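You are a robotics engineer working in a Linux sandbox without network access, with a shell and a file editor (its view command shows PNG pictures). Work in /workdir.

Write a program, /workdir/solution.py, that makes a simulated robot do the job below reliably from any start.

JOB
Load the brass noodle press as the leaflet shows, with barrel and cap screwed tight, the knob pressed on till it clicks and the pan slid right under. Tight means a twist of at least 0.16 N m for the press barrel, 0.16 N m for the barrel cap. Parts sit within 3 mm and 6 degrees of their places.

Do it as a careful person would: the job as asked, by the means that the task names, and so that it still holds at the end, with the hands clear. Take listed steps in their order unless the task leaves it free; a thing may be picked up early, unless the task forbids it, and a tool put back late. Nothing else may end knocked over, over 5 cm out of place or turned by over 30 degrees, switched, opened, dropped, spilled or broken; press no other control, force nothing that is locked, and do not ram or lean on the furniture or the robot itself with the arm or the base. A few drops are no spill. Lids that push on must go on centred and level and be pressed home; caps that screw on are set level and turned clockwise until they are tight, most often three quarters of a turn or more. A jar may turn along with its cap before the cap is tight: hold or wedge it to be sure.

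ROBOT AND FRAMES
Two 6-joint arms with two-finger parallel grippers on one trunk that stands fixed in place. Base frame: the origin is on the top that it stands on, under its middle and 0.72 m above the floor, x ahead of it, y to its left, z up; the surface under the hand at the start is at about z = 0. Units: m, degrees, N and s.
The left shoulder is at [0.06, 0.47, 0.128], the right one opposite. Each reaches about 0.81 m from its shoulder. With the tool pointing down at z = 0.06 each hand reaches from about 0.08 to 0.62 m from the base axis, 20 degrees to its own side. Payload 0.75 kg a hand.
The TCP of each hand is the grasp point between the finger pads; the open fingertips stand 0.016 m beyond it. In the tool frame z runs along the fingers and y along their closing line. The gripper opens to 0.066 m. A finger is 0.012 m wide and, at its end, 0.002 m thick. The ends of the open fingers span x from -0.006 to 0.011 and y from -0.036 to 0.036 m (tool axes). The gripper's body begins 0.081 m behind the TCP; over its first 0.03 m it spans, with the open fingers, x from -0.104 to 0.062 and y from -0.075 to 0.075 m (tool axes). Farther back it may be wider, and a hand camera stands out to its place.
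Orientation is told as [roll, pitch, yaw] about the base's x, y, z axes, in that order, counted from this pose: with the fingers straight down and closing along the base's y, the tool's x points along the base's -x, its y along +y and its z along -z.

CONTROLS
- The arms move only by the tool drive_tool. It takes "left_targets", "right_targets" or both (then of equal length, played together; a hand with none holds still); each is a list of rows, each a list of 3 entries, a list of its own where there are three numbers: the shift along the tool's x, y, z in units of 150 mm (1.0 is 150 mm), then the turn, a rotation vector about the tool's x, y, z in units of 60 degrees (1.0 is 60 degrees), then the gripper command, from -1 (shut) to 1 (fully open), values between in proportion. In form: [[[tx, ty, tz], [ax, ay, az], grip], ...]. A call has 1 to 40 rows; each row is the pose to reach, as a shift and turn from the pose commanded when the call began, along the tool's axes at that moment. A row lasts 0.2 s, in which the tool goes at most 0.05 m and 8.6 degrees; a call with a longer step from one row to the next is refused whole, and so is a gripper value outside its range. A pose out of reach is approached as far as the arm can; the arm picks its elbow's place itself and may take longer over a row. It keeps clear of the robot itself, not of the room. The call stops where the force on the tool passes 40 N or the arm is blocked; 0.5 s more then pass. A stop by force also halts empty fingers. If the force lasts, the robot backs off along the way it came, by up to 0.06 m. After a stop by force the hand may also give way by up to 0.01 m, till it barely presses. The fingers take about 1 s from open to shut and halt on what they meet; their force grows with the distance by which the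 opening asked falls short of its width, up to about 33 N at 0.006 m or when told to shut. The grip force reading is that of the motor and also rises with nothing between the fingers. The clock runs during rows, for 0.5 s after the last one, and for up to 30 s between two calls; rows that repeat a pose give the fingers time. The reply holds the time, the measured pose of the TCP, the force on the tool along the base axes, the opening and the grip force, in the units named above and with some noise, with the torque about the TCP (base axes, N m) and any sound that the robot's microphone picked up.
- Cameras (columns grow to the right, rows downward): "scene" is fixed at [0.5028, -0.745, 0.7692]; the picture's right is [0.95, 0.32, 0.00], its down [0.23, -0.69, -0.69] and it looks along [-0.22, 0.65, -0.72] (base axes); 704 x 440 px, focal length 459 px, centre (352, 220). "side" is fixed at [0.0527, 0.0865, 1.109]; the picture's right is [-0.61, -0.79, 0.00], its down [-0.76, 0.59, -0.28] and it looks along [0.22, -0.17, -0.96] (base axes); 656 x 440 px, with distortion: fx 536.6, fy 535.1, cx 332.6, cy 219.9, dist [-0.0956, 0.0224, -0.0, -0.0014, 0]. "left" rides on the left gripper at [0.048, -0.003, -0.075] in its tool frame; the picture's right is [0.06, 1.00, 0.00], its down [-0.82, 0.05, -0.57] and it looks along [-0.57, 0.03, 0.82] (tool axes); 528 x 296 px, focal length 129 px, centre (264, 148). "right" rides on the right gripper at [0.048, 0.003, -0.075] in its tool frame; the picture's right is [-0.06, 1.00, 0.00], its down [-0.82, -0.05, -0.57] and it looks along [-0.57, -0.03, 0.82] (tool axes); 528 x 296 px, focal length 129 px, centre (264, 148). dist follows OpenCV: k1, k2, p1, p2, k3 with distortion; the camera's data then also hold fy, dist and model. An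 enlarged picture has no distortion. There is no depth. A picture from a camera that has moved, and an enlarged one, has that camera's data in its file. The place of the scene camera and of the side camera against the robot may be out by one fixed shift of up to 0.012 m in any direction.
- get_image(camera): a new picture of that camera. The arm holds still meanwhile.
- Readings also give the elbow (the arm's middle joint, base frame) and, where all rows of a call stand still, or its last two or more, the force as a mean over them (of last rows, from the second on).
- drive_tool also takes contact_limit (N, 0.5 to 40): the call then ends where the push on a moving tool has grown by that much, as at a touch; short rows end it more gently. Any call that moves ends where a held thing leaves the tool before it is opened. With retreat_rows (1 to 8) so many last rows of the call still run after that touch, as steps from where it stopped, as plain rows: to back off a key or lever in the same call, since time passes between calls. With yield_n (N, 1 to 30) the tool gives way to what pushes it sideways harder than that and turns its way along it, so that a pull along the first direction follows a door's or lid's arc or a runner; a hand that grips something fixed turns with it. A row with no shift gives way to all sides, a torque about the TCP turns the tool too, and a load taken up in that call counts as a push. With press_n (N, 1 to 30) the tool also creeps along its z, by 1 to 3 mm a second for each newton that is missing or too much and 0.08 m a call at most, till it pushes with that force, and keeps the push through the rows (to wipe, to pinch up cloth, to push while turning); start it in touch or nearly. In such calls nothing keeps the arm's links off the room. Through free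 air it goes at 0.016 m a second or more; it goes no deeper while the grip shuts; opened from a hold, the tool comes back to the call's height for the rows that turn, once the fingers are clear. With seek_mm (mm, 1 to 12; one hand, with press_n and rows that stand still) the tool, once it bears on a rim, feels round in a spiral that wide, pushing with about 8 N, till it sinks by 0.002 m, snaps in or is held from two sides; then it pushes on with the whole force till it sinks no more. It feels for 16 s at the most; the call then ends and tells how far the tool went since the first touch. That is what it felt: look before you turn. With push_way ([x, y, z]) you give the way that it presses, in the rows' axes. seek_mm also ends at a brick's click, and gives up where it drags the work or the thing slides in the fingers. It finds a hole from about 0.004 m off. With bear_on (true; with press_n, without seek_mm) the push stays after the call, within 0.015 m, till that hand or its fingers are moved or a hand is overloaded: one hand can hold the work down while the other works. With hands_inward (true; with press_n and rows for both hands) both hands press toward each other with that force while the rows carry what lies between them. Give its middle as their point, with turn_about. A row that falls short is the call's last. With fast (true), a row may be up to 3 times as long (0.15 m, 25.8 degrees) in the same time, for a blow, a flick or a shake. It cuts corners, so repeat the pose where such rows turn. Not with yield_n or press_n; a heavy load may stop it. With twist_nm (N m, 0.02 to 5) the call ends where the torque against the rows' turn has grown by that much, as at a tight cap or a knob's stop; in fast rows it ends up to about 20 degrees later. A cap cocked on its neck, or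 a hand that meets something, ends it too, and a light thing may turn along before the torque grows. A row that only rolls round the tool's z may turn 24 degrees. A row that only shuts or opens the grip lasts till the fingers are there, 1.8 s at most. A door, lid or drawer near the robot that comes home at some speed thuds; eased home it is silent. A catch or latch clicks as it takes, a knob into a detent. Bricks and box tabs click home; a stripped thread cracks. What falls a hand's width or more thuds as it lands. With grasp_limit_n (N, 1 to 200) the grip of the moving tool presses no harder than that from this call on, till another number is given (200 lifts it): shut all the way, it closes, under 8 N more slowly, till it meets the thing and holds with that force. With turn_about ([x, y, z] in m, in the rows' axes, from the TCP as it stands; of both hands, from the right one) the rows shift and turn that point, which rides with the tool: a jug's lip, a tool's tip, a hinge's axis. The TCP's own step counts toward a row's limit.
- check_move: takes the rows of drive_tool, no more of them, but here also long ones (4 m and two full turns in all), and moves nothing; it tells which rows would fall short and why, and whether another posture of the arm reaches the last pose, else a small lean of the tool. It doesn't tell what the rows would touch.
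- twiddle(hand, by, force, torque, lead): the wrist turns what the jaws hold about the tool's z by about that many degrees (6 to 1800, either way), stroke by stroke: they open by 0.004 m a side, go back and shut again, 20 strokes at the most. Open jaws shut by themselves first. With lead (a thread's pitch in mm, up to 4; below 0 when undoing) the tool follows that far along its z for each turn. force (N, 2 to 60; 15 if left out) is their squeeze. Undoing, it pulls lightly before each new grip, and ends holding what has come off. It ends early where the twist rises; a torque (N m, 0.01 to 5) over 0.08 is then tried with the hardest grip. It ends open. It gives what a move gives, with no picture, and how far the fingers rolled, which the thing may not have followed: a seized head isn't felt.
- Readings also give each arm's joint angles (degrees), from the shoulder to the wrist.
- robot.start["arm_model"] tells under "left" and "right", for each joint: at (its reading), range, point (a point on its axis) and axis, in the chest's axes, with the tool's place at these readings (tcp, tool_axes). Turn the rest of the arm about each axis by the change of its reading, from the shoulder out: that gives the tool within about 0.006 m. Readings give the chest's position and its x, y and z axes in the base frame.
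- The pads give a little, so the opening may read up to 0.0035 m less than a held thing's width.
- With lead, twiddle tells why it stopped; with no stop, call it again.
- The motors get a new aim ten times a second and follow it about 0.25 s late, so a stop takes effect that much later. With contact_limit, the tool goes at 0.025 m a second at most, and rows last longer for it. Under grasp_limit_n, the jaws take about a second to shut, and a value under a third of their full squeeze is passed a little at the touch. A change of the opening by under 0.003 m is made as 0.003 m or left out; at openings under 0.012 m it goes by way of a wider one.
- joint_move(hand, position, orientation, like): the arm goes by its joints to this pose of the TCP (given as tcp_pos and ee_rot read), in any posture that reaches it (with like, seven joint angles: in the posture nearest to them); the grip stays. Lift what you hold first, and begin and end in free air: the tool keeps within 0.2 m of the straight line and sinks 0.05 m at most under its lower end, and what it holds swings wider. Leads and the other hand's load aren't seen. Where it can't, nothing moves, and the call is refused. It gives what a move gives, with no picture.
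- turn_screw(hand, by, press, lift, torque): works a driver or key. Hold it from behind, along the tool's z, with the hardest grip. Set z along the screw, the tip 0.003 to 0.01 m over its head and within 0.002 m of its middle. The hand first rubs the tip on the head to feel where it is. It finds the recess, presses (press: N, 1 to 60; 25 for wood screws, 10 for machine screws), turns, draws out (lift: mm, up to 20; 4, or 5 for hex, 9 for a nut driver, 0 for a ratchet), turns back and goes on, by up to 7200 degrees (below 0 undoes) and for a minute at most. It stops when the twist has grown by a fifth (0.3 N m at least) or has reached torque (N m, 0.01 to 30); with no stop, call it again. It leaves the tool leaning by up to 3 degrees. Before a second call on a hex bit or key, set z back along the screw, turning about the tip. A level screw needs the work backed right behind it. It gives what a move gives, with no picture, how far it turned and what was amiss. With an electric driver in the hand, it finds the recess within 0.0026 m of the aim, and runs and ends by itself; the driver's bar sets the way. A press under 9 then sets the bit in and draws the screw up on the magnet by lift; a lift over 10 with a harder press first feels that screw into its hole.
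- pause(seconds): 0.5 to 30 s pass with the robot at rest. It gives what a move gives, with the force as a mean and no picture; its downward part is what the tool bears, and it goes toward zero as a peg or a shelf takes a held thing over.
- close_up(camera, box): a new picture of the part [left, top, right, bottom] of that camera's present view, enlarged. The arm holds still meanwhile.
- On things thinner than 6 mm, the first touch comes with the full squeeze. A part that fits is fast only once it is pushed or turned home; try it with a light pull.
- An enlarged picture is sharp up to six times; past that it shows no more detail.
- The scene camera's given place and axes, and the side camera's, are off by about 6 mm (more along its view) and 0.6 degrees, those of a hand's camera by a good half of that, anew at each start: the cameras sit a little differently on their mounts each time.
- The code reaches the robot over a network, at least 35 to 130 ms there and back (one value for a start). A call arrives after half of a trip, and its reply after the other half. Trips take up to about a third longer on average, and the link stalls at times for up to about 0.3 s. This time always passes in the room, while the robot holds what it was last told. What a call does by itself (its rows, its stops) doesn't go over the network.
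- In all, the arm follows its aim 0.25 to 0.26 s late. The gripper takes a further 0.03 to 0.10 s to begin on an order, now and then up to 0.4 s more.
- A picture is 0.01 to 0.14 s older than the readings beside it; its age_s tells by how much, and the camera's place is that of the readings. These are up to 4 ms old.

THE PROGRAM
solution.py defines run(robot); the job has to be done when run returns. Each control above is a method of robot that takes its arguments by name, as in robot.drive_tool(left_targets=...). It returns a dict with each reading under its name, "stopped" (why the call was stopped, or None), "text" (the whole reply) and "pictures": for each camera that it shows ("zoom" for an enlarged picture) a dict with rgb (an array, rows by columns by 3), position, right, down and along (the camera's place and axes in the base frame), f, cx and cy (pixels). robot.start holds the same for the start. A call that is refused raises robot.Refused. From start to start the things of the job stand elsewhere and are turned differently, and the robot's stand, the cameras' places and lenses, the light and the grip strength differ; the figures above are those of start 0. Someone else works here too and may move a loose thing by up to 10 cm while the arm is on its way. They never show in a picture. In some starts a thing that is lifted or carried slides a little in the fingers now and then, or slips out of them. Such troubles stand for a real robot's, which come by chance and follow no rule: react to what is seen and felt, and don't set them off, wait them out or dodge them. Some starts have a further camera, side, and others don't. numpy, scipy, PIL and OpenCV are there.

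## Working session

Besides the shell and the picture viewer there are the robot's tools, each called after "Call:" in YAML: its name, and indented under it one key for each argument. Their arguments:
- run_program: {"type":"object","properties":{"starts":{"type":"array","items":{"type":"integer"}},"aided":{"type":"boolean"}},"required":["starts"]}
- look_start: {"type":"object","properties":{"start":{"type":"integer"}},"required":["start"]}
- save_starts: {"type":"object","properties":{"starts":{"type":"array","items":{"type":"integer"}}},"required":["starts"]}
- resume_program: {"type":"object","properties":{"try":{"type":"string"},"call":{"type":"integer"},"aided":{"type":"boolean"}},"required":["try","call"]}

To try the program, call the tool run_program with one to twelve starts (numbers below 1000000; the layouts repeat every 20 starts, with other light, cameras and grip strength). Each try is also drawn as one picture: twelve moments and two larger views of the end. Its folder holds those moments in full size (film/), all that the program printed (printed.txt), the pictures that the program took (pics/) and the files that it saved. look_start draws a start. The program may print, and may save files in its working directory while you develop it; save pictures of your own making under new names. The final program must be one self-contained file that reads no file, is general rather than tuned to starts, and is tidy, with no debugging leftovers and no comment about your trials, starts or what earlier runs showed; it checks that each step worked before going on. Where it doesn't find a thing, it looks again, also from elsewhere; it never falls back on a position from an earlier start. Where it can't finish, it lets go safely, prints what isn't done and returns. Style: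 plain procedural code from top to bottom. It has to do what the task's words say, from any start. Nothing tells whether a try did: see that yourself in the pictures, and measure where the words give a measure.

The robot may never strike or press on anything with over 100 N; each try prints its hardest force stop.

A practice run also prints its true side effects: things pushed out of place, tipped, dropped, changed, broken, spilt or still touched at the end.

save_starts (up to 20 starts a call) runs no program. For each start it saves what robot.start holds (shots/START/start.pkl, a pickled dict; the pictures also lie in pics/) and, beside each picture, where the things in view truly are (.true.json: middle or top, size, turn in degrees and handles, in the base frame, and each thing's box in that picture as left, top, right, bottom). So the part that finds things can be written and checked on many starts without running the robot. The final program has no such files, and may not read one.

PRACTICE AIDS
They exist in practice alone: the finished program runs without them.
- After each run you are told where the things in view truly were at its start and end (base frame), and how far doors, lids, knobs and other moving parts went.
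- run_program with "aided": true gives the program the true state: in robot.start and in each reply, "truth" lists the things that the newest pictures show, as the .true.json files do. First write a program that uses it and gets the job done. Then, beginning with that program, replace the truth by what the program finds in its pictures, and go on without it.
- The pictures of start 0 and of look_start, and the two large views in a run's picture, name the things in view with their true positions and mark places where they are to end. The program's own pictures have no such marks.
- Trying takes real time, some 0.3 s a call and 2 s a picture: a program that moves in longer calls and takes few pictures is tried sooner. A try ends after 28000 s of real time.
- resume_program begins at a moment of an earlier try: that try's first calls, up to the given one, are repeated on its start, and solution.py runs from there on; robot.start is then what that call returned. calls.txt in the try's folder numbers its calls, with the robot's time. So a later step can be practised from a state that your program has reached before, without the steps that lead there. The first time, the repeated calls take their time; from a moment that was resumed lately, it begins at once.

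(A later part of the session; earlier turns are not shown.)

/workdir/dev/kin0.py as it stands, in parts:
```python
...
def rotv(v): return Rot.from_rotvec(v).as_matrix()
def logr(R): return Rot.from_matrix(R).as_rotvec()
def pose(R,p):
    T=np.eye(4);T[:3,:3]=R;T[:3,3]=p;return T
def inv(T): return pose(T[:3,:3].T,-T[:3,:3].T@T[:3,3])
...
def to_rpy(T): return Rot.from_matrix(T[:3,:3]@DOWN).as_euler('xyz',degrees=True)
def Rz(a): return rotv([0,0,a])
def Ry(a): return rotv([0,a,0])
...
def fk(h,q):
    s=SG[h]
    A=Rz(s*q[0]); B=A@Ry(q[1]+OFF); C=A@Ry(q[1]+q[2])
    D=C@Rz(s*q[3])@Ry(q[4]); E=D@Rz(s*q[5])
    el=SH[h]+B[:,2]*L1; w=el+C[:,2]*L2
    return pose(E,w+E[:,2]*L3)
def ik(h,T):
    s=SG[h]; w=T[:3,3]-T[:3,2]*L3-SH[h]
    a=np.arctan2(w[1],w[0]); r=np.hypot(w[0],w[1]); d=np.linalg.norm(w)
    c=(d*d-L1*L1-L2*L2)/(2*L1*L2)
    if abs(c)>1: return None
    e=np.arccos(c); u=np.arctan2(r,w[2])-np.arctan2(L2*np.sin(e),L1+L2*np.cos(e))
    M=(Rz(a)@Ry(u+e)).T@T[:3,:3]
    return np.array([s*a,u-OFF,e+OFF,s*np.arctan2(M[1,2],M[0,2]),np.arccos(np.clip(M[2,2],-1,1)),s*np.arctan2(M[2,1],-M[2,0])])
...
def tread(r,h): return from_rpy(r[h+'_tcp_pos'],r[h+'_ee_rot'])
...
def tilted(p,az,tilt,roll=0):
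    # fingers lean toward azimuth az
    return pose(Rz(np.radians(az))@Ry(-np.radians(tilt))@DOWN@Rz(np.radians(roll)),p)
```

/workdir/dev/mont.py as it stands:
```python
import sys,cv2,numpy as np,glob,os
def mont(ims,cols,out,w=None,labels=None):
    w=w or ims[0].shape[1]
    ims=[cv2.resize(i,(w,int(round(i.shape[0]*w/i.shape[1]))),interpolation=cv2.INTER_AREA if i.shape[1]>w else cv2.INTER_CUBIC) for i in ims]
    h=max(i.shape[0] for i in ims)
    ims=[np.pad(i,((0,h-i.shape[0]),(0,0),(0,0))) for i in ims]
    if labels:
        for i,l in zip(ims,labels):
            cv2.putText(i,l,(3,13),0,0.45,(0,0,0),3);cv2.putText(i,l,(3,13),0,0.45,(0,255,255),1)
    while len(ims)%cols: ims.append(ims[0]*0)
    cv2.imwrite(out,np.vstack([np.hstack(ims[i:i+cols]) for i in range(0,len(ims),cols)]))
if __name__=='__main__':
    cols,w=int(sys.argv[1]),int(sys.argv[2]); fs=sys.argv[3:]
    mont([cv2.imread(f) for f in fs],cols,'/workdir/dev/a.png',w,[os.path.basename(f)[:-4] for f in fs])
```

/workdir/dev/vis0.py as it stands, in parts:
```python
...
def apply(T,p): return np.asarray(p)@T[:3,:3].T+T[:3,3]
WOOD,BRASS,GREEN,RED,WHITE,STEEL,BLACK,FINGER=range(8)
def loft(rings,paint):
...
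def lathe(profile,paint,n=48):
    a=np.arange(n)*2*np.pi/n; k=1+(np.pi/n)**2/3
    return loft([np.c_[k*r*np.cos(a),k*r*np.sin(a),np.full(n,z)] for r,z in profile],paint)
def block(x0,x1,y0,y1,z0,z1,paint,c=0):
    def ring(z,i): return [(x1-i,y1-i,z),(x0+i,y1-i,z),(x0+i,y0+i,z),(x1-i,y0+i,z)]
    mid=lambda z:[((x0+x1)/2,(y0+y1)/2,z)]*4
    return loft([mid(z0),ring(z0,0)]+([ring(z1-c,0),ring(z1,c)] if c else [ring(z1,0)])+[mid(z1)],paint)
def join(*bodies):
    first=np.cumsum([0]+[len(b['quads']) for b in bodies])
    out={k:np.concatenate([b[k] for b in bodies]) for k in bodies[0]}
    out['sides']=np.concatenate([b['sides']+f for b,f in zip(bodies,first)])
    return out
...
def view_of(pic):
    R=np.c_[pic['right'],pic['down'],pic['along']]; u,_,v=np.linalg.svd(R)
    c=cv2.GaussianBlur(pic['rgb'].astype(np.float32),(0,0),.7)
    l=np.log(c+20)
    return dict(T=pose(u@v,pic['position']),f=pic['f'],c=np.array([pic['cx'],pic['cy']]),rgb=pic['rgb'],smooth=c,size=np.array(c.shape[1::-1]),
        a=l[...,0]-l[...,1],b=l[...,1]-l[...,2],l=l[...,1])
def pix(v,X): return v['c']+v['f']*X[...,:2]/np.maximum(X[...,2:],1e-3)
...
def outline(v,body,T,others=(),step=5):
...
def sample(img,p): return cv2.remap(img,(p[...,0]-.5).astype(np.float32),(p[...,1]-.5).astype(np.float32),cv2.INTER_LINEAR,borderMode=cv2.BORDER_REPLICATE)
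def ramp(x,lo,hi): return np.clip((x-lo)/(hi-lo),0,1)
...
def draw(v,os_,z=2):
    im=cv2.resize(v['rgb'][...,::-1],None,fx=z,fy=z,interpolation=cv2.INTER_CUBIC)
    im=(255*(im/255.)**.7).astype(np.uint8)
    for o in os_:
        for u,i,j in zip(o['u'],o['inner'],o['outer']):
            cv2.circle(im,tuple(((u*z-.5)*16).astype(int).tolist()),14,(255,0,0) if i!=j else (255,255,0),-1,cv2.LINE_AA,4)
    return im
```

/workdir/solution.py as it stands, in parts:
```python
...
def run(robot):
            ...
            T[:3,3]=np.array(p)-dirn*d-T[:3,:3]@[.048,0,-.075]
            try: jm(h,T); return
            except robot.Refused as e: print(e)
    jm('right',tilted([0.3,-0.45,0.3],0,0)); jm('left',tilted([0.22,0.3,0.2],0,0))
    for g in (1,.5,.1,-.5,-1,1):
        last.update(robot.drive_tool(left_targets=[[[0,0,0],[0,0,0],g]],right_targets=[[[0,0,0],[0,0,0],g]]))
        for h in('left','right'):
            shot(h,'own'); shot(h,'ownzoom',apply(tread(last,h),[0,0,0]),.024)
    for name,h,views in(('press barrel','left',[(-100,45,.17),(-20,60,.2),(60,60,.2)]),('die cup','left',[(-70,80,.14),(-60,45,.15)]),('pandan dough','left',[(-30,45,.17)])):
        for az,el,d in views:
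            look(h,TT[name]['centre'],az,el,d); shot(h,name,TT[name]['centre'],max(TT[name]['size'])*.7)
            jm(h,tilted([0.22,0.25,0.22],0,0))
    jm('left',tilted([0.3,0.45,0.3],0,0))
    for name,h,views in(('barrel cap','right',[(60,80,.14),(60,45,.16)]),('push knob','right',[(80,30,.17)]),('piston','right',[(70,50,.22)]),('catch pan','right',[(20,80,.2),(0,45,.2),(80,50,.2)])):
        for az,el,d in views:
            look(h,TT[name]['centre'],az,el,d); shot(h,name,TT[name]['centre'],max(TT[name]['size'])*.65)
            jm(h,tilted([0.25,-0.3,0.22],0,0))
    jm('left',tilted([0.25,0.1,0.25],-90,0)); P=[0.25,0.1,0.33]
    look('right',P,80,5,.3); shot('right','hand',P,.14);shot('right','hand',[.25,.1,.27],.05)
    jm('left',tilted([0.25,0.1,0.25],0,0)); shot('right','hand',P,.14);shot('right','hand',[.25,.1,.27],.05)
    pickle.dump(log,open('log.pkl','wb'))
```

View /workdir/dev/a.png

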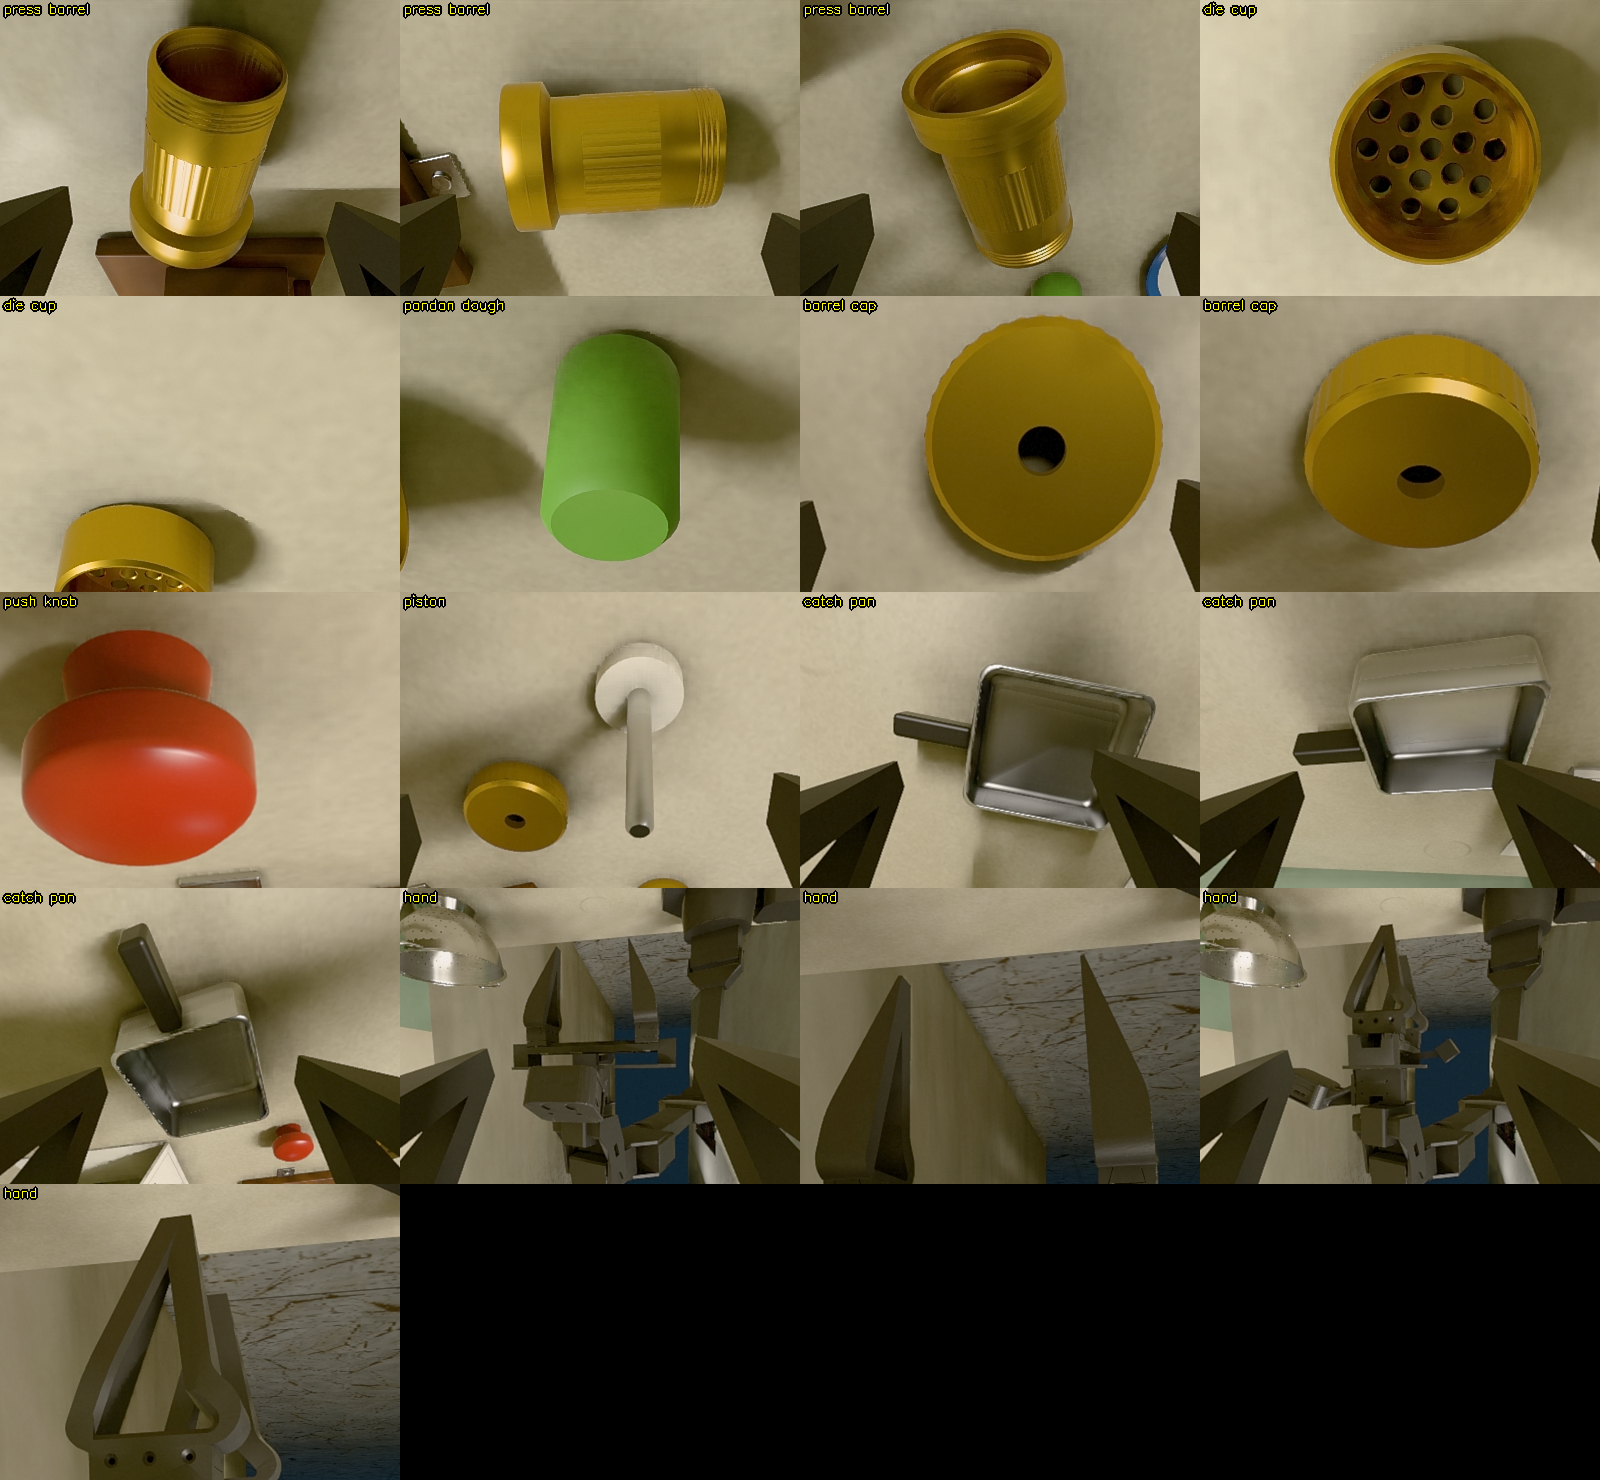

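```bash
cd /workdir; cat > dev/an7.py <<'EOF'
import sys,pickle,json,glob
sys.path.insert(0,'/workdir/dev')
from vis0 import *
from mont import mont
np.set_printoptions(precision=2,suppress=True,linewidth=200)
def cls(v,m):
    a,b,l=v['a'],v['b'],v['l']
    if m==WOOD: p=ramp(a,.19,.3)*ramp(a,.8,.7)*ramp(b-2.2*a,.3,.1)
    if m==BRASS: p=ramp(b,.5,.8)*ramp(a,.08,.16)
    if m==GREEN: p=ramp(a,-.1,-.3)
    if m==RED: p=ramp(a,.5,.8)
    if m==WHITE: p=ramp(b,.2,.14)
    if m==STEEL: p=ramp(b,.2,.14)
    if m==BLACK: p=ramp(l,4.5,4.1)
    return p.astype(np.float32)
def measure(v,o,W):
    s=np.arange(-W-4,W+4.01,.5); P=o['u'][:,None]+o['n'][:,None]*s[:,None]
    t=o['n'][:,None]@np.array([[0,1],[-1,0]])
    c=sum(sample(v['smooth'],P+k*t) for k in(-1.5,0,1.5))/3
    g=np.linalg.norm(c[:,2:]-c[:,:-2],axis=2); g=np.pad(g,((0,0),(1,1)))/np.sqrt(c.mean(2)+20)
    w=np.zeros(g.shape)
    for m in set(o['inner']): w[o['inner']==m]=sample(cls(v,m),P[o['inner']==m])
    cs=np.cumsum(w,1)
    i=np.arange(8,len(s)-8); step=((cs[:,i-1]-cs[:,i-7])-(cs[:,i+6]-cs[:,i]))/6
    diff=(o['inner']!=o['outer'])[:,None]; weak=np.isin(o['inner'],(WHITE,STEEL))[:,None]
    sc=np.where(diff,np.clip(step,.3*weak,1)*g[:,i],0 if W>4 else .5*g[:,i])
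    sc=sc*((g[:,i]>=g[:,i-1])&(g[:,i]>g[:,i+1]))*np.exp(-.5*(s[i]/W)**2)
    k=i[sc.argmax(1)]; r=np.arange(len(k))
    off=s[k]+.25*(g[r,k-1]-g[r,k+1])/np.minimum(g[r,k-1]-2*g[r,k]+g[r,k+1],-1e-6)
    return off,np.clip(sc.max(1)/1.0,0,1)
def fit(v,body,T,Ws,T0,rs):
    for W in Ws:
        o=outline(v,body,T); off,w=measure(v,o,W); goal=o['u']+o['n']*off[:,None]
        for it in range(3):
            M=inv(v['T'])@T; X=apply(M,o['X']); r=np.sum((goal-pix(v,X))*o['n'],1)
            g=(np.c_[o['n'],-np.sum(o['n']*X[:,:2],1)/X[:,2]]*v['f']/X[:,2:])@M[:3,:3]
            J=np.c_[g,np.cross(o['X'],g)]; ww=w/(1+(r/(W/4))**2)
            D=inv(T)@T0; e=np.r_[D[:3,3],logr(D[:3,:3])]; Pr=np.diag([1e4]*3+[rs]*3)*W*W
            dx=np.linalg.solve(J.T@(J*ww[:,None])+Pr,J.T@(ww*r)+Pr@e)
            T=T@pose(rotv(dx[3:]),dx[:3])
    return T,o,r,w,g,J,Pr
def rrect(x0,x1,y0,y1,c,i,z):
    return [(x+sx*(-c+(c-i)*np.cos(a)) ,y+sy*(-c+(c-i)*np.sin(a)),z) for x,y,sx,sy,A in((x1,y1,1,1,(0,30,60,90)),(x0,y1,-1,1,(90,60,30,0)),(x0,y0,-1,-1,(0,30,60,90)),(x1,y0,1,-1,(90,60,30,0))) for a in np.radians(A)]
def pan(p):
    w,l,h,c,t,hl,hw,h0,h1=p; R=lambda i,z:rrect(-l,l,-w,w,c,i,z)
    return join(loft([[(0,0,0)]*16,R(1,0),R(0,1),R(0,h-.5),R(.5,h),R(t-.5,h),R(t,h-.5),R(t,2),[(0,0,2)]*16],STEEL),block(-hl,-l,-hw,hw,h0,h1,BLACK,.8))
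SH_={'die cup':(lambda p:lathe([(0,0),(p[0]-.5,0),(p[0],.5),(p[0],p[1]-p[2]),(p[0]-p[2],p[1]),(p[3]+p[4],p[1]),(p[3],p[1]-p[4]),(p[3],p[5]),(0,p[5])],BRASS),[19,17,.8,16.5,.7,4],0),
'pandan dough':(lambda p:lathe([(0,0),(p[0]-p[2],0),(p[0],p[2]),(p[0],p[1]-p[2]),(p[0]-p[2],p[1]),(0,p[1])],GREEN),[15,45,2],0),
'barrel cap':(lambda p:lathe([(p[3],p[4]),(24,p[4]),(24,0),(p[0],0),(p[0],p[1]-p[2]),(p[0]-p[2],p[1]),(p[3],p[1]),(p[3],p[4])],BRASS),[27.8,17,1.5,5.5,12],0),
'press barrel':(lambda p:lathe([(p[4],0),(p[0]-.7,0),(p[0],.7),(p[0],p[2]-.7),(p[0]-.7,p[2]),(p[3],p[2]),(p[3],p[1]-p[7]),(p[3]-p[7],p[1]),(p[6],p[1]),(p[6],p[5]),(p[4],p[5]),(p[4],0)],BRASS),[28.5,80,14,23,24.5,8,20,.8],1),
'push knob':(lambda p:lathe([(0,0),(p[2],0),(p[2],p[3]),(p[0]-2,p[3]),(p[0],p[4]),(p[0],p[5]),(19,p[6]),(13,p[7]),(0,p[1])],RED),[21,31,13,12,15,23,27,30],0),
'piston':(lambda p:join(lathe([(0,0),(p[0]-p[5],0),(p[0],p[5]),(p[0],p[2]),(0,p[2])],WHITE),lathe([(0,p[2]-1),(p[3],p[2]-1),(p[3],p[1]-p[4]),(p[3]-p[4],p[1]),(0,p[1])],STEEL,24)),[19,88,10,4.5,1.2,.6],1),
'catch pan':(pan,[43,50,40,9,2.5,98,6,18,37],0)}
log=pickle.load(open('runs/006_start2/log.pkl','rb'))
TT={t['name']:t for f in glob.glob('shots/2/pics/*.true.json') for t in json.load(open(f))['things']}
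CAL={'left':([-0.04,-0.08,0.16,-0.09,-1.15,2.78],[-1.8,-1.42,-3.43]),'right':([0.78,0.76,-0.56,-3.12,1.97,-0.42],[0.71,0.46,3.34])}
order=['die cup','pandan dough','piston','catch pan','press barrel','barrel cap','push knob']; ims=[]
for name in sys.argv[1:] or order:
    mk,p,fix=SH_[name]; p=np.array(p,float); p0=p.copy(); t=TT[name]; V=[]
    T0=pose(Rz(np.radians(t['yaw'])),[*t['centre'][:2],0])
    if name=='catch pan': T0=T0@pose(Rz(np.pi/2),[0,.024,0])
    if name=='press barrel':
        R=Rz(np.radians(t['yaw']))@Ry(np.radians(95)); T0=pose(R,t['centre']-R[:,2]*.04)
    for e in log:
        if e['tag']==name:
            v=view_of(e['pic']); h=e['h']; Tr=tread(e['r'],h); dq,dc=CAL[h]
            v['T']=fk(h,ik(h,Tr)+np.radians(dq))@inv(Tr)@v['T']@pose(np.eye(3),np.array(dc)/1000); V.append(v)
    if name=='die cup': V=V[:1]
    for k,sh in((4,[0,.003,-.0059]),(14,[0,0,-.006])):
        f=f'runs/003_start2/pics/{k+order.index(name):03d}_zoom'; c={a:np.array(b) for a,b in json.load(open(f+'.json')).items()}; c['rgb']=cv2.imread(f+'.png')[...,::-1]
        v=view_of(c); v['T'][:3,3]+=sh; V.append(v)
    body=mk(p)
    for v in V: v['S']=fit(v,body,T0,[40,40,30,30,20,20,10,10,6,6,4],T0,2000)[0]
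    prior=np.full(len(p),3.); prior[fix]=1e6
    for it in range(8):
        body=mk(p); dE=[(mk(p+.01*np.eye(len(p))[k])['edges']-body['edges'])/.01 for k in range(len(p))]
        H=np.diag(prior); G=prior*(p0-p)
        for v in V:
            T,o,r,w,g,J,Pr=fit(v,body,v['S'],[4,4 if it<5 else 2],T0,2000); v['S']=T
            K=np.array([np.sum(g*(d[o['edge'],0]*(1-o['t'][:,None])+d[o['edge'],1]*o['t'][:,None]),1) for d in dE]).T
            ww=w/(1+(r/(1.5 if it<5 else .6))**2); A=J.T@(J*ww[:,None])+Pr; B=J.T@(K*ww[:,None]); Ai=np.linalg.inv(A)
            H+=K.T@(K*ww[:,None])-B.T@Ai@B; G+=K.T@(ww*r)-B.T@Ai@(J.T@(ww*r))
        p+=np.linalg.solve(H,G)
    print(name,p,[(v['S'][:3,3]-T0[:3,3])*1000 for v in V])
    for v in (V[0],V[-2],V[-3]):
        o=outline(v,mk(p),v['S']); im=draw(v,[o]); c=(o['u'].min(0)+o['u'].max(0)); w=int(np.ptp(o['u'],axis=0).max()*1.08)
        ims.append(cv2.getRectSubPix(im,(2*w,2*w),tuple(map(float,c))))
mont(ims,6,'dev/a.png',330)
EOF
python3 dev/an7.py
```

```text
die cup [19.   16.93  0.36 17.47 -0.03  1.87] [array([ 6.31, -2.67, -3.64]), array([ 2.08,  3.35, -3.48]), array([5.46, 6.1 , 1.01])]
pandan dough [15.   44.71  2.45] [array([ 5.06, -1.3 , -0.21]), array([ 5.69,  2.4 , -4.72]), array([ 4.26,  5.82, -2.71])]
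piston [18.87 88.   10.75  4.94  1.48  0.31] [array([-3.96, -1.33,  2.79]), array([-0.47,  4.54,  0.75]), array([ 5.03,  5.58, -1.86])]
catch pan [43.   50.07 40.27  9.13  1.15 99.19  6.09 18.46 37.42] [array([-3.72, -2.65, -5.06]), array([ 1.21, -2.61, -5.57]), array([-3.6 , -0.59, -3.48]), array([ 14.22, -11.88, -11.28]), array([ 11.18,   3.35, -15.82])]
press barrel [28.02 80.   14.39 22.79 24.72  8.1  21.41  0.99] [array([ 4.36, -0.44,  1.82]), array([4.49, 0.02, 1.16]), array([ 4.13, -0.33,  1.43]), array([-4.42,  6.62,  4.71]), array([2.42, 5.51, 3.8 ])]
barrel cap [27.8  15.94  2.05  5.6  10.88] [array([-3.74, -2.26,  2.54]), array([-4.35, -2.82,  3.01]), array([-3.67,  8.28,  5.1 ]), array([2.64, 6.41, 9.69])]
push knob [21.   31.   13.4  12.66 14.65 23.52 26.07 30.14] [array([-4.02, -2.77,  1.38]), array([ 3.47, -0.34, -1.65]), array([ 5.98,  5.49, -3.97])]
```

View /workdir/dev/a.png

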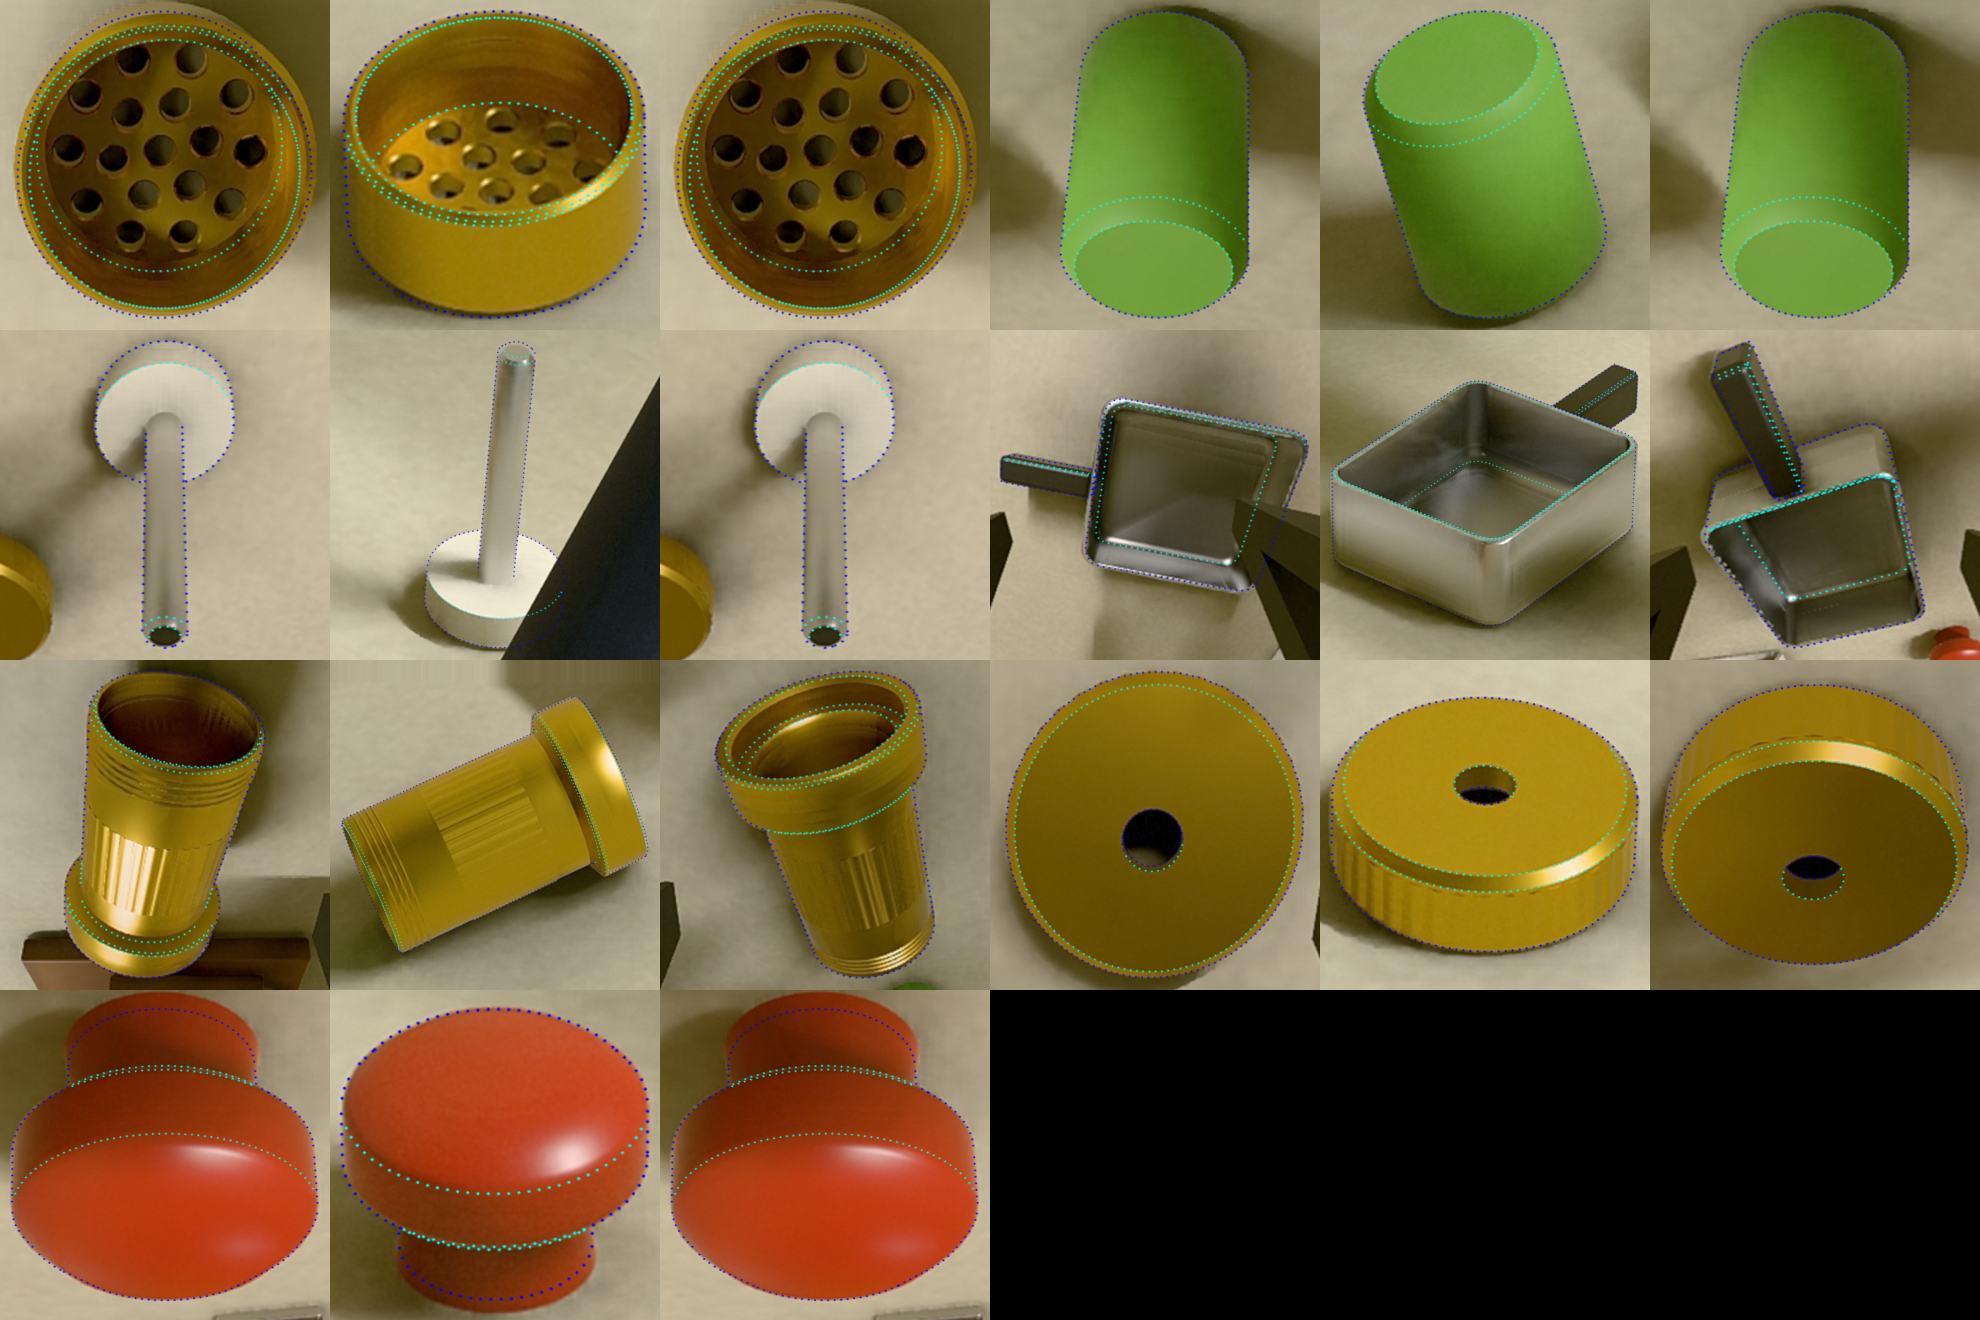

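```bash
cd /workdir; sed -i "s/\[21,31,13,12,15,23,27,30\]/[21,31,14,14,17,26,28.5,30.3]/; s/\[19,17,.8,16.5,.7,4\]/[19,17,.8,17,.3,2]/; s/\[27.8,17,1.5,5.5,12\]/[27.8,16.6,2,5.5,11.5]/" dev/an7.py; python3 dev/an7.py 'push knob'; cp dev/a.png dev/b.png
cat > dev/an8.py <<'EOF'
import sys
sys.argv=sys.argv[:1]
src=open('/workdir/dev/an7.py').read().split("order=[")[0]; exec(src)
def fingers(p,w):
    x0,x1,t0,xa0,xa1,ta,zk,xk,tk,zt=p; out=[]
    for s in(1,-1):
        ring=lambda a,b,t,z:[(b,s*(w/2+t),z),(a,s*(w/2+t),z),(a,s*w/2,z),(b,s*w/2,z)][::s]
        out.append(loft([ring(0,0,0,-70),ring(-38,xk,tk,-70),ring(-38,xk,tk,zk-6),ring(-34,xk-8,tk,zk),ring(xa0,xa1,ta,-25),ring(x0,x1,t0,zt),ring(0,0,0,zt)],BLACK))
    return join(*out)
V=[]
for e in log:
    if e['tag'].startswith('own'):
        v=view_of(e['pic']); h=e['h']; v['T']=inv(tread(e['r'],h))@v['T']@pose(np.eye(3),np.array(CAL[h][1])/1000); v['w']=e['r'][h+'_grip_width']*1000; v['h']=h; V.append(v)
print(V[0]['T'],V[2]['T'])
p=np.array([-6,6,1.5,-22,15,13,-40,28,16,16.]); p0=p.copy(); D={'left':np.eye(4),'right':np.eye(4)}
for it,W in enumerate([20,20,20,12,12,12,8,8,5,5,5,5]):
    n=len(p); H=np.diag(np.r_[np.full(n,.3),np.full(6,10)]); G=np.r_[.3*(p0-p),-10000*D['left'][:3,3],-10000*D['right'][:3,3]]
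    for v in V:
        if v['w']<10: continue
        b=fingers(p,v['w']); T=D[v['h']]; o=outline(v,b,T); off,w=measure(v,o,W); w*=o['X'][:,2]>-.045
        dE=[(fingers(p+.01*np.eye(n)[k],v['w'])['edges']-b['edges'])/.01 for k in range(n)]
        M=inv(v['T'])@T; X=apply(M,o['X']); g=(np.c_[o['n'],-np.sum(o['n']*X[:,:2],1)/X[:,2]]*v['f']/X[:,2:])@M[:3,:3]
        K=np.array([np.sum(g*(d[o['edge'],0]*(1-o['t'][:,None])+d[o['edge'],1]*o['t'][:,None]),1) for d in dE]).T
        K=np.c_[K,g/1000*(v['h']=='left'),g/1000*(v['h']=='right')]; ww=w/(1+(off/(W/4))**2)*.05
        H+=K.T@(K*ww[:,None]); G+=K.T@(ww*off)
    d=np.linalg.solve(H,G); p+=d[:n]; D['left'][:3,3]+=d[n:n+3]/1000; D['right'][:3,3]+=d[n+3:]/1000
print(p,D['left'][:3,3]*1000,D['right'][:3,3]*1000)
ims=[draw(v,[outline(v,fingers(p,v['w']),D[v['h']])]) for v in (V[0],V[1],V[10],V[11])]
mont(ims,2,'dev/a.png',640); a=cv2.imread('dev/a.png'); b=cv2.imread('dev/b.png')[:,:660]
cv2.imwrite('dev/a.png',np.vstack([a,np.pad(b,((0,0),(0,a.shape[1]-660),(0,0)))]))
EOF
python3 dev/an8.py
```

```text
push knob [21.   31.   14.08 14.83 16.83 25.79 28.22 30.3 ] [array([-4.02, -2.56, -0.9 ]), array([ 5.82, -2.62, -5.91]), array([ 5.49,  5.56, -4.86])]
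[[ 0.06 -0.82 -0.57  0.05]
 [ 1.    0.05  0.03 -0.01]
 [ 0.   -0.57  0.82 -0.08]
 [ 0.    0.    0.    1.  ]] [[-0.06 -0.82 -0.57  0.05]
 [ 1.   -0.05 -0.04  0.  ]
 [ 0.   -0.57  0.82 -0.07]
 [ 0.    0.    0.    1.  ]]
[ -2.07   7.51   1.92  -8.65  16.02  18.75 -40.08  28.44  16.35  15.28] [ 0.46 -1.15  0.31] [ 0.15  0.74 -0.38]
```

View /workdir/dev/a.png

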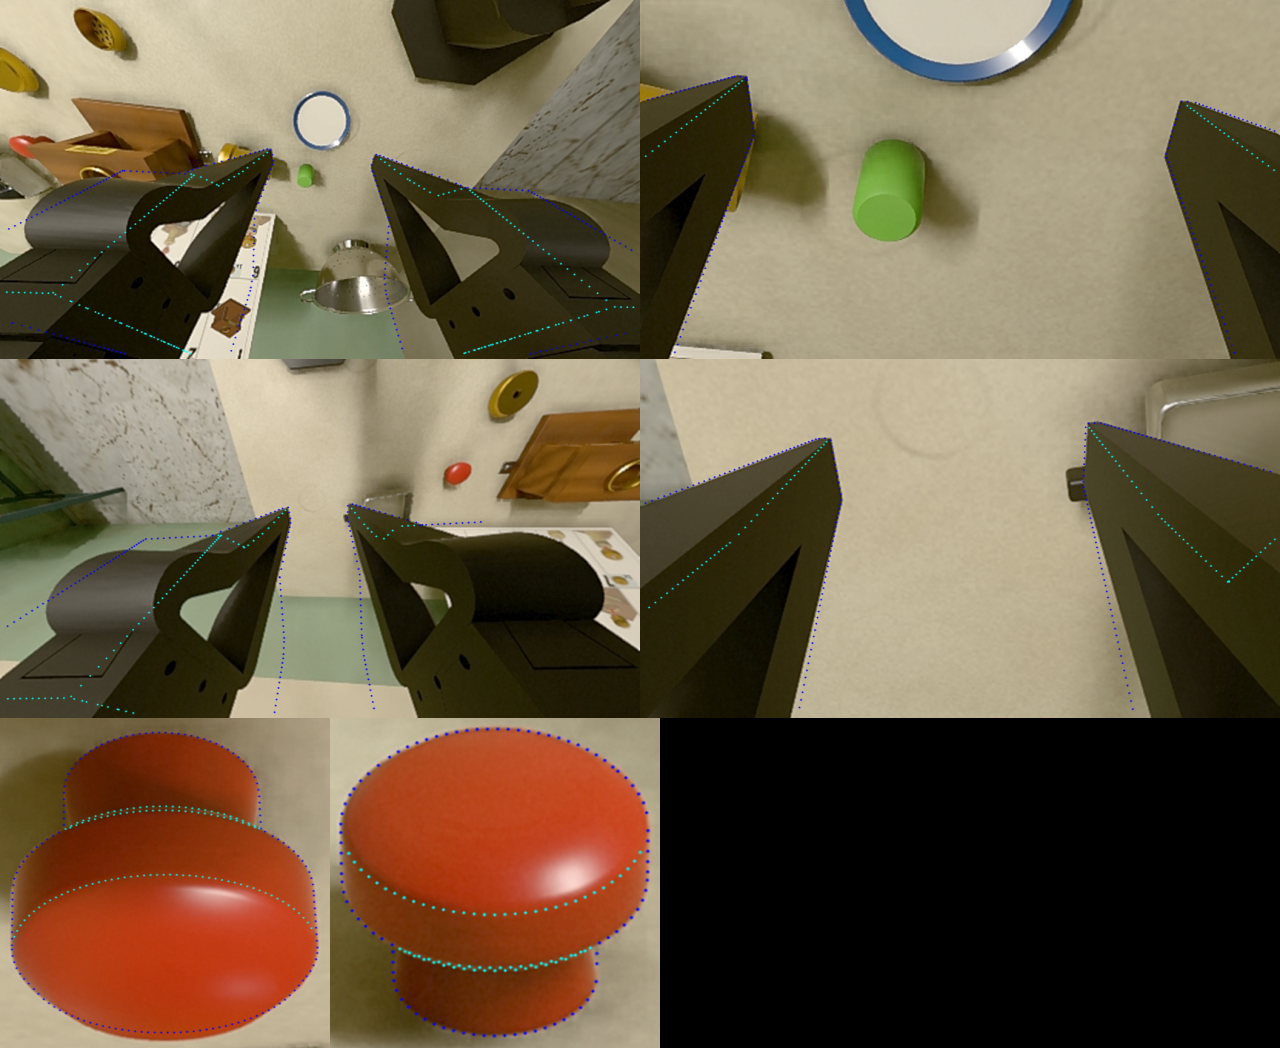

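```bash
mkdir -p /workdir/src && cd /workdir && cat > src/1_geom.py <<'EOF'
"""Loads the brass noodle press in the leaflet's order: die cup, dough, barrel,
piston, cap, knob, pan.

Everything is found by fitting the outlines of small 3D models to the pictures.
The stand is fixed to the table, so its outline also tells where each hand
truly is. Poses are 4 x 4 matrices in the base frame; lengths are in metres
(model shapes in millimetres) and angles in radians.
"""
import cv2
import numpy as np
from scipy.optimize import least_squares
from scipy.spatial.transform import Rotation

MM = 0.001
DEG = np.pi / 180
X, Y, Z = range(3)


# ---------------------------------------------------------------- poses

def norm(v):
    return np.linalg.norm(v, axis=-1)


def unit(v):
    return v / np.maximum(norm(v), 1e-12)[..., None]


def ramp(value, zero, one):
    return np.clip((value - zero) / (one - zero), 0, 1)


def shift(x, y, z):
    x, y, z = np.broadcast_arrays(x, y, z)
    pose = np.tile(np.eye(4), x.shape + (1, 1))
    pose[..., :3, 3] = np.stack([x, y, z], -1)
    return pose


def turn(axis, angle):
    i, j = (axis + 1) % 3, (axis + 2) % 3
    pose = np.tile(np.eye(4), np.shape(angle) + (1, 1))
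    pose[..., i, i] = pose[..., j, j] = np.cos(angle)
    pose[..., j, i] = np.sin(angle)
    pose[..., i, j] = -np.sin(angle)
    return pose


def from_vector(vector):
    """The pose made of a shift and a rotation vector."""
    pose = shift(*vector[:3])
    pose[:3, :3] = Rotation.from_rotvec(vector[3:]).as_matrix()
    return pose


def to_vector(pose):
    return np.r_[pose[:3, 3], Rotation.from_matrix(pose[:3, :3]).as_rotvec()]


def inv(pose):
    return np.linalg.inv(pose)


def apply(pose, points):
    points = np.asarray(points, float)
    if pose.ndim == 2:
        return points @ pose[:3, :3].T + pose[:3, 3]
    return points @ np.swapaxes(pose[..., :3, :3], -1, -2) + pose[..., None, :3, 3]


def lean_of(pose):
    """The angle between a pose's z axis and the vertical."""
    return np.arccos(np.clip(pose[..., 2, 2], -1, 1))


def heading_of(pose):
    return np.arctan2(pose[..., 1, 0], pose[..., 0, 0])


def levelled(pose):
    """The pose stood upright by the shortest turn about its origin."""
    axis = np.cross(pose[:3, Z], [0, 0, 1.0])
    out = from_vector(np.r_[0, 0, 0, unit(axis) * lean_of(pose)]) @ pose
    out[:3, 3] = pose[:3, 3]
    return out


def raised(pose, height):
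    return shift(0, 0, height) @ pose


DOWN = turn(Y, np.pi)


def hand_pose(x, y, z, heading=0.0, tilt=0.0):
    """Fingers down, then swung by tilt toward the heading."""
    return shift(x, y, z) @ turn(Z, heading) @ turn(Y, -tilt) @ DOWN
EOF
cat > src/2_shapes.py <<'EOF'


# ---------------------------------------------------------------- models

WOOD, BRASS, GREEN, RED, WHITE, STEEL, BLACK, ROBOT = range(8)


def loft(rings, paint):
    """A skin of four-sided faces over rings of points, from the bottom up."""
    points = np.array(rings, float) * MM
    ahead = np.roll(points, -1, 1)
    faces = np.stack([points[:-1], ahead[:-1], ahead[1:], points[1:]], 2).reshape(-1, 4, 3)
    index = np.arange(len(faces)).reshape(len(points) - 1, -1)
    first = 0 if np.allclose(points[0], points[-1]) else 1
    edges = np.concatenate([np.stack([points[first:-1], ahead[first:-1]], 2).reshape(-1, 2, 3),
                            faces[:, [0, 3]]])
    sides = np.concatenate([np.stack([np.roll(index, 1, 0)[first:], index[first:]], 2).reshape(-1, 2),
                            np.stack([index, np.roll(index, 1, 1)], 2).reshape(-1, 2)])
    normals = unit(np.cross(faces[:, 2] - faces[:, 0], faces[:, 3] - faces[:, 1]))
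    sharp = np.sum(normals[sides[:, 0]] * normals[sides[:, 1]], 1) < 0.75
    return dict(faces=faces, normals=normals, paint=np.full(len(faces), paint),
                edges=edges, sides=sides, sharp=sharp)


def lathe(profile, paint, facets=40):
    """A round body from (radius, height) pairs."""
    angle = np.arange(facets) * 2 * np.pi / facets
    circle = np.c_[np.cos(angle), np.sin(angle)] * (1 + (np.pi / facets) ** 2 / 3)
    return loft([np.c_[r * circle, np.full(facets, z)] for r, z in profile], paint)


def oblong(xs, ys, z, radius=0.0, inset=0.0):
    """A ring of points round a rectangle whose corners have the given radius."""
    steps = np.linspace(0, np.pi / 2, 4) if radius else np.array([np.pi / 4])
    corners = [(xs[1] - radius, ys[1] - radius), (xs[0] + radius, ys[1] - radius),
               (xs[0] + radius, ys[0] + radius), (xs[1] - radius, ys[0] + radius)]
    return np.array([(x + (radius - inset) * np.cos(a), y + (radius - inset) * np.sin(a), z)
                     for k, (x, y) in enumerate(corners) for a in steps + k * np.pi / 2])


def solid(rings, paint):
    """A loft with both ends closed."""
    ends = [np.tile(np.mean(ring, 0), (len(ring), 1)) for ring in (rings[0], rings[-1])]
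    return loft([ends[0], *rings, ends[1]], paint)


def block(xs, ys, zs, paint, radius=0.0):
    bevel = [(1, 0.99), (0.29, 0.29), (0, 0)] if radius else [(0, 0)]
    levels = [(zs[0] + radius * (1 - a), radius * b) for a, b in bevel[::2]]
    levels += [(zs[1] - radius * (1 - a if a != 0.29 else 0.29), radius * b) for a, b in bevel[::-1]]
    return solid([oblong(xs, ys, z, radius, inset) for z, inset in levels], paint)


def join(*bodies):
    first = np.cumsum([0] + [len(body["faces"]) for body in bodies])
    whole = {key: np.concatenate([body[key] for body in bodies]) for key in bodies[0]}
    whole["sides"] = np.concatenate([body["sides"] + n for body, n in zip(bodies, first)])
    return whole


def moved(body, pose):
    return dict(body, faces=apply(pose, body["faces"]), edges=apply(pose, body["edges"]),
                normals=body["normals"] @ pose[:3, :3].T)


def fingers(opening, paint=ROBOT):
    """Both fingers in the tool frame: sections of (z, x from, x to, thickness)."""
    sections = [(-70, -20, 29, 22), (-46, -14, 29, 22), (-38, -12, 22, 22),
                (-25, -8.7, 16, 18.8), (15.3, -2.1, 7.5, 1.9)]
    gap = opening / MM / 2
    return join(*[solid([oblong((x0, x1), sorted((side * gap, side * (gap + thick))), z)
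                         for z, x0, x1, thick in sections], paint) for side in (1, -1)])


# The stand's origin is on the table under its ring; the pan goes in along +x.
STAND = join(
    block((-42, 42), (-70, 70), (74, 90), WOOD),
    block((-85, 62), (-78, 78), (0, 14), WOOD, 2),
    block((-40, 40), (46, 63.6), (12, 76), WOOD, 2),
    block((-40, 40), (-63.6, -46), (12, 76), WOOD, 2),
    lathe([(20.1, 90), (23.5, 90), (23.5, 96.5), (23, 97), (20.6, 97), (20.1, 96.5), (20.1, 90)], BRASS))

SHAPES = {
    "die cup": lathe([(0, 0), (18.4, 0), (19, 0.6), (19, 16.3), (18.3, 17), (17.3, 17),
                      (17.3, 2), (0, 2)], BRASS),
    "dough": lathe([(0, 0), (12.6, 0), (15, 2.4), (15, 42.4), (12.6, 44.8), (0, 44.8)], GREEN),
    "barrel": lathe([(24.7, 0), (27.4, 0), (28.1, 0.7), (28.1, 13.7), (27.4, 14.4), (22.9, 14.4),
                     (22.9, 79), (21.9, 80), (21, 80), (20.5, 8), (24.7, 8), (24.7, 0)], BRASS),
    "piston": join(lathe([(0, 0), (18.5, 0), (18.9, 0.4), (18.9, 10.7), (0, 10.7)], WHITE),
                   lathe([(0, 9), (4.9, 9), (4.9, 86.5), (3.4, 88), (0, 88)], STEEL, 20)),
    "cap": lathe([(5.6, 11.5), (24, 11.5), (24, 0), (27.8, 0), (27.8, 14.4), (25.8, 16.4),
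                  (5.6, 16.4), (5.6, 11.5)], BRASS),
    "knob": lathe([(0, 0), (14, 0), (14, 14.8), (19, 14.8), (21, 16.8), (21, 25.8), (19.5, 28.3),
                   (13, 30.6), (0, 31.2)], RED),
    "pan": join(solid([oblong((-50, 50), (-43, 43), z, 9, inset)
                       for z, inset in [(0, 1), (1, 0), (40, 0), (40, 1.6), (2, 1.6)]], STEEL),
                block((-98.5, -50), (-6, 6), (18.5, 37.5), BLACK)),
}
EOF
python3 - <<'EOF'
import re
p='/workdir/src/2_shapes.py'; s=open(p).read()
a=s.index('def block'); b=s.index('def join')
s=s[:a]+'''def block(xs, ys, zs, paint, radius=0.0):
    """A box, its edges rounded by the given radius."""
    bevel = np.array([(0, 0.99), (0.29, 0.29), (1, 0)] if radius else [(0, 0)]) * radius
    levels = [(zs[0] + rise, inset) for rise, inset in bevel]
    levels += [(zs[1] - rise, inset) for rise, inset in bevel[::-1]]
    return solid([oblong(xs, ys, z, radius, inset) for z, inset in levels], paint)


'''+s[b:]
open(p,'w').write(s)
EOF
cat > dev/survey0.py <<'EOF'
import sys,pickle,time
sys.path.insert(0,'/workdir/dev')
from kin0 import *
def run(robot):
    log=[]; last=dict(robot.start)
    def keep(r,h,tag): log.append(dict(tag=tag,h=h,r={k:v for k,v in last.items() if k not in('pictures','text')},pic=list(r['pictures'].values())[0],truth=r['truth']))
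    for k,(x,y,z,az,tilt) in enumerate([(.32,.25,.29,-10,12),(.16,.22,.32,0,0)]):
        for h,s in(('left',1),('right',-1)):
            T=tilted([x,s*y,z],s*az,tilt)
            last.update(robot.joint_move(hand=h,position=list(T[:3,3]),orientation=list(to_rpy(T))))
        for h in('left','right'):
            keep(robot.get_image(camera=h),h,'full')
            for b in([30,0,294,148],[234,0,498,148]): keep(robot.close_up(camera=h,box=b),h,'tile')
    for h,s in(('left',1),('right',-1)):
        T=tilted([.24,s*.5,.3],s*10,0)
        last.update(robot.joint_move(hand=h,position=list(T[:3,3]),orientation=list(to_rpy(T))))
    for c in('scene','side'):
        if c in robot.start['pictures']:
            H,W=robot.start['pictures'][c]['rgb'].shape[:2]
            keep(robot.close_up(camera=c,box=[0,0,W,H]),c,'full')
    pickle.dump(log,open('log.pkl','wb'))
EOF
cp dev/survey0.py solution.py
```

```text
(no output)
```

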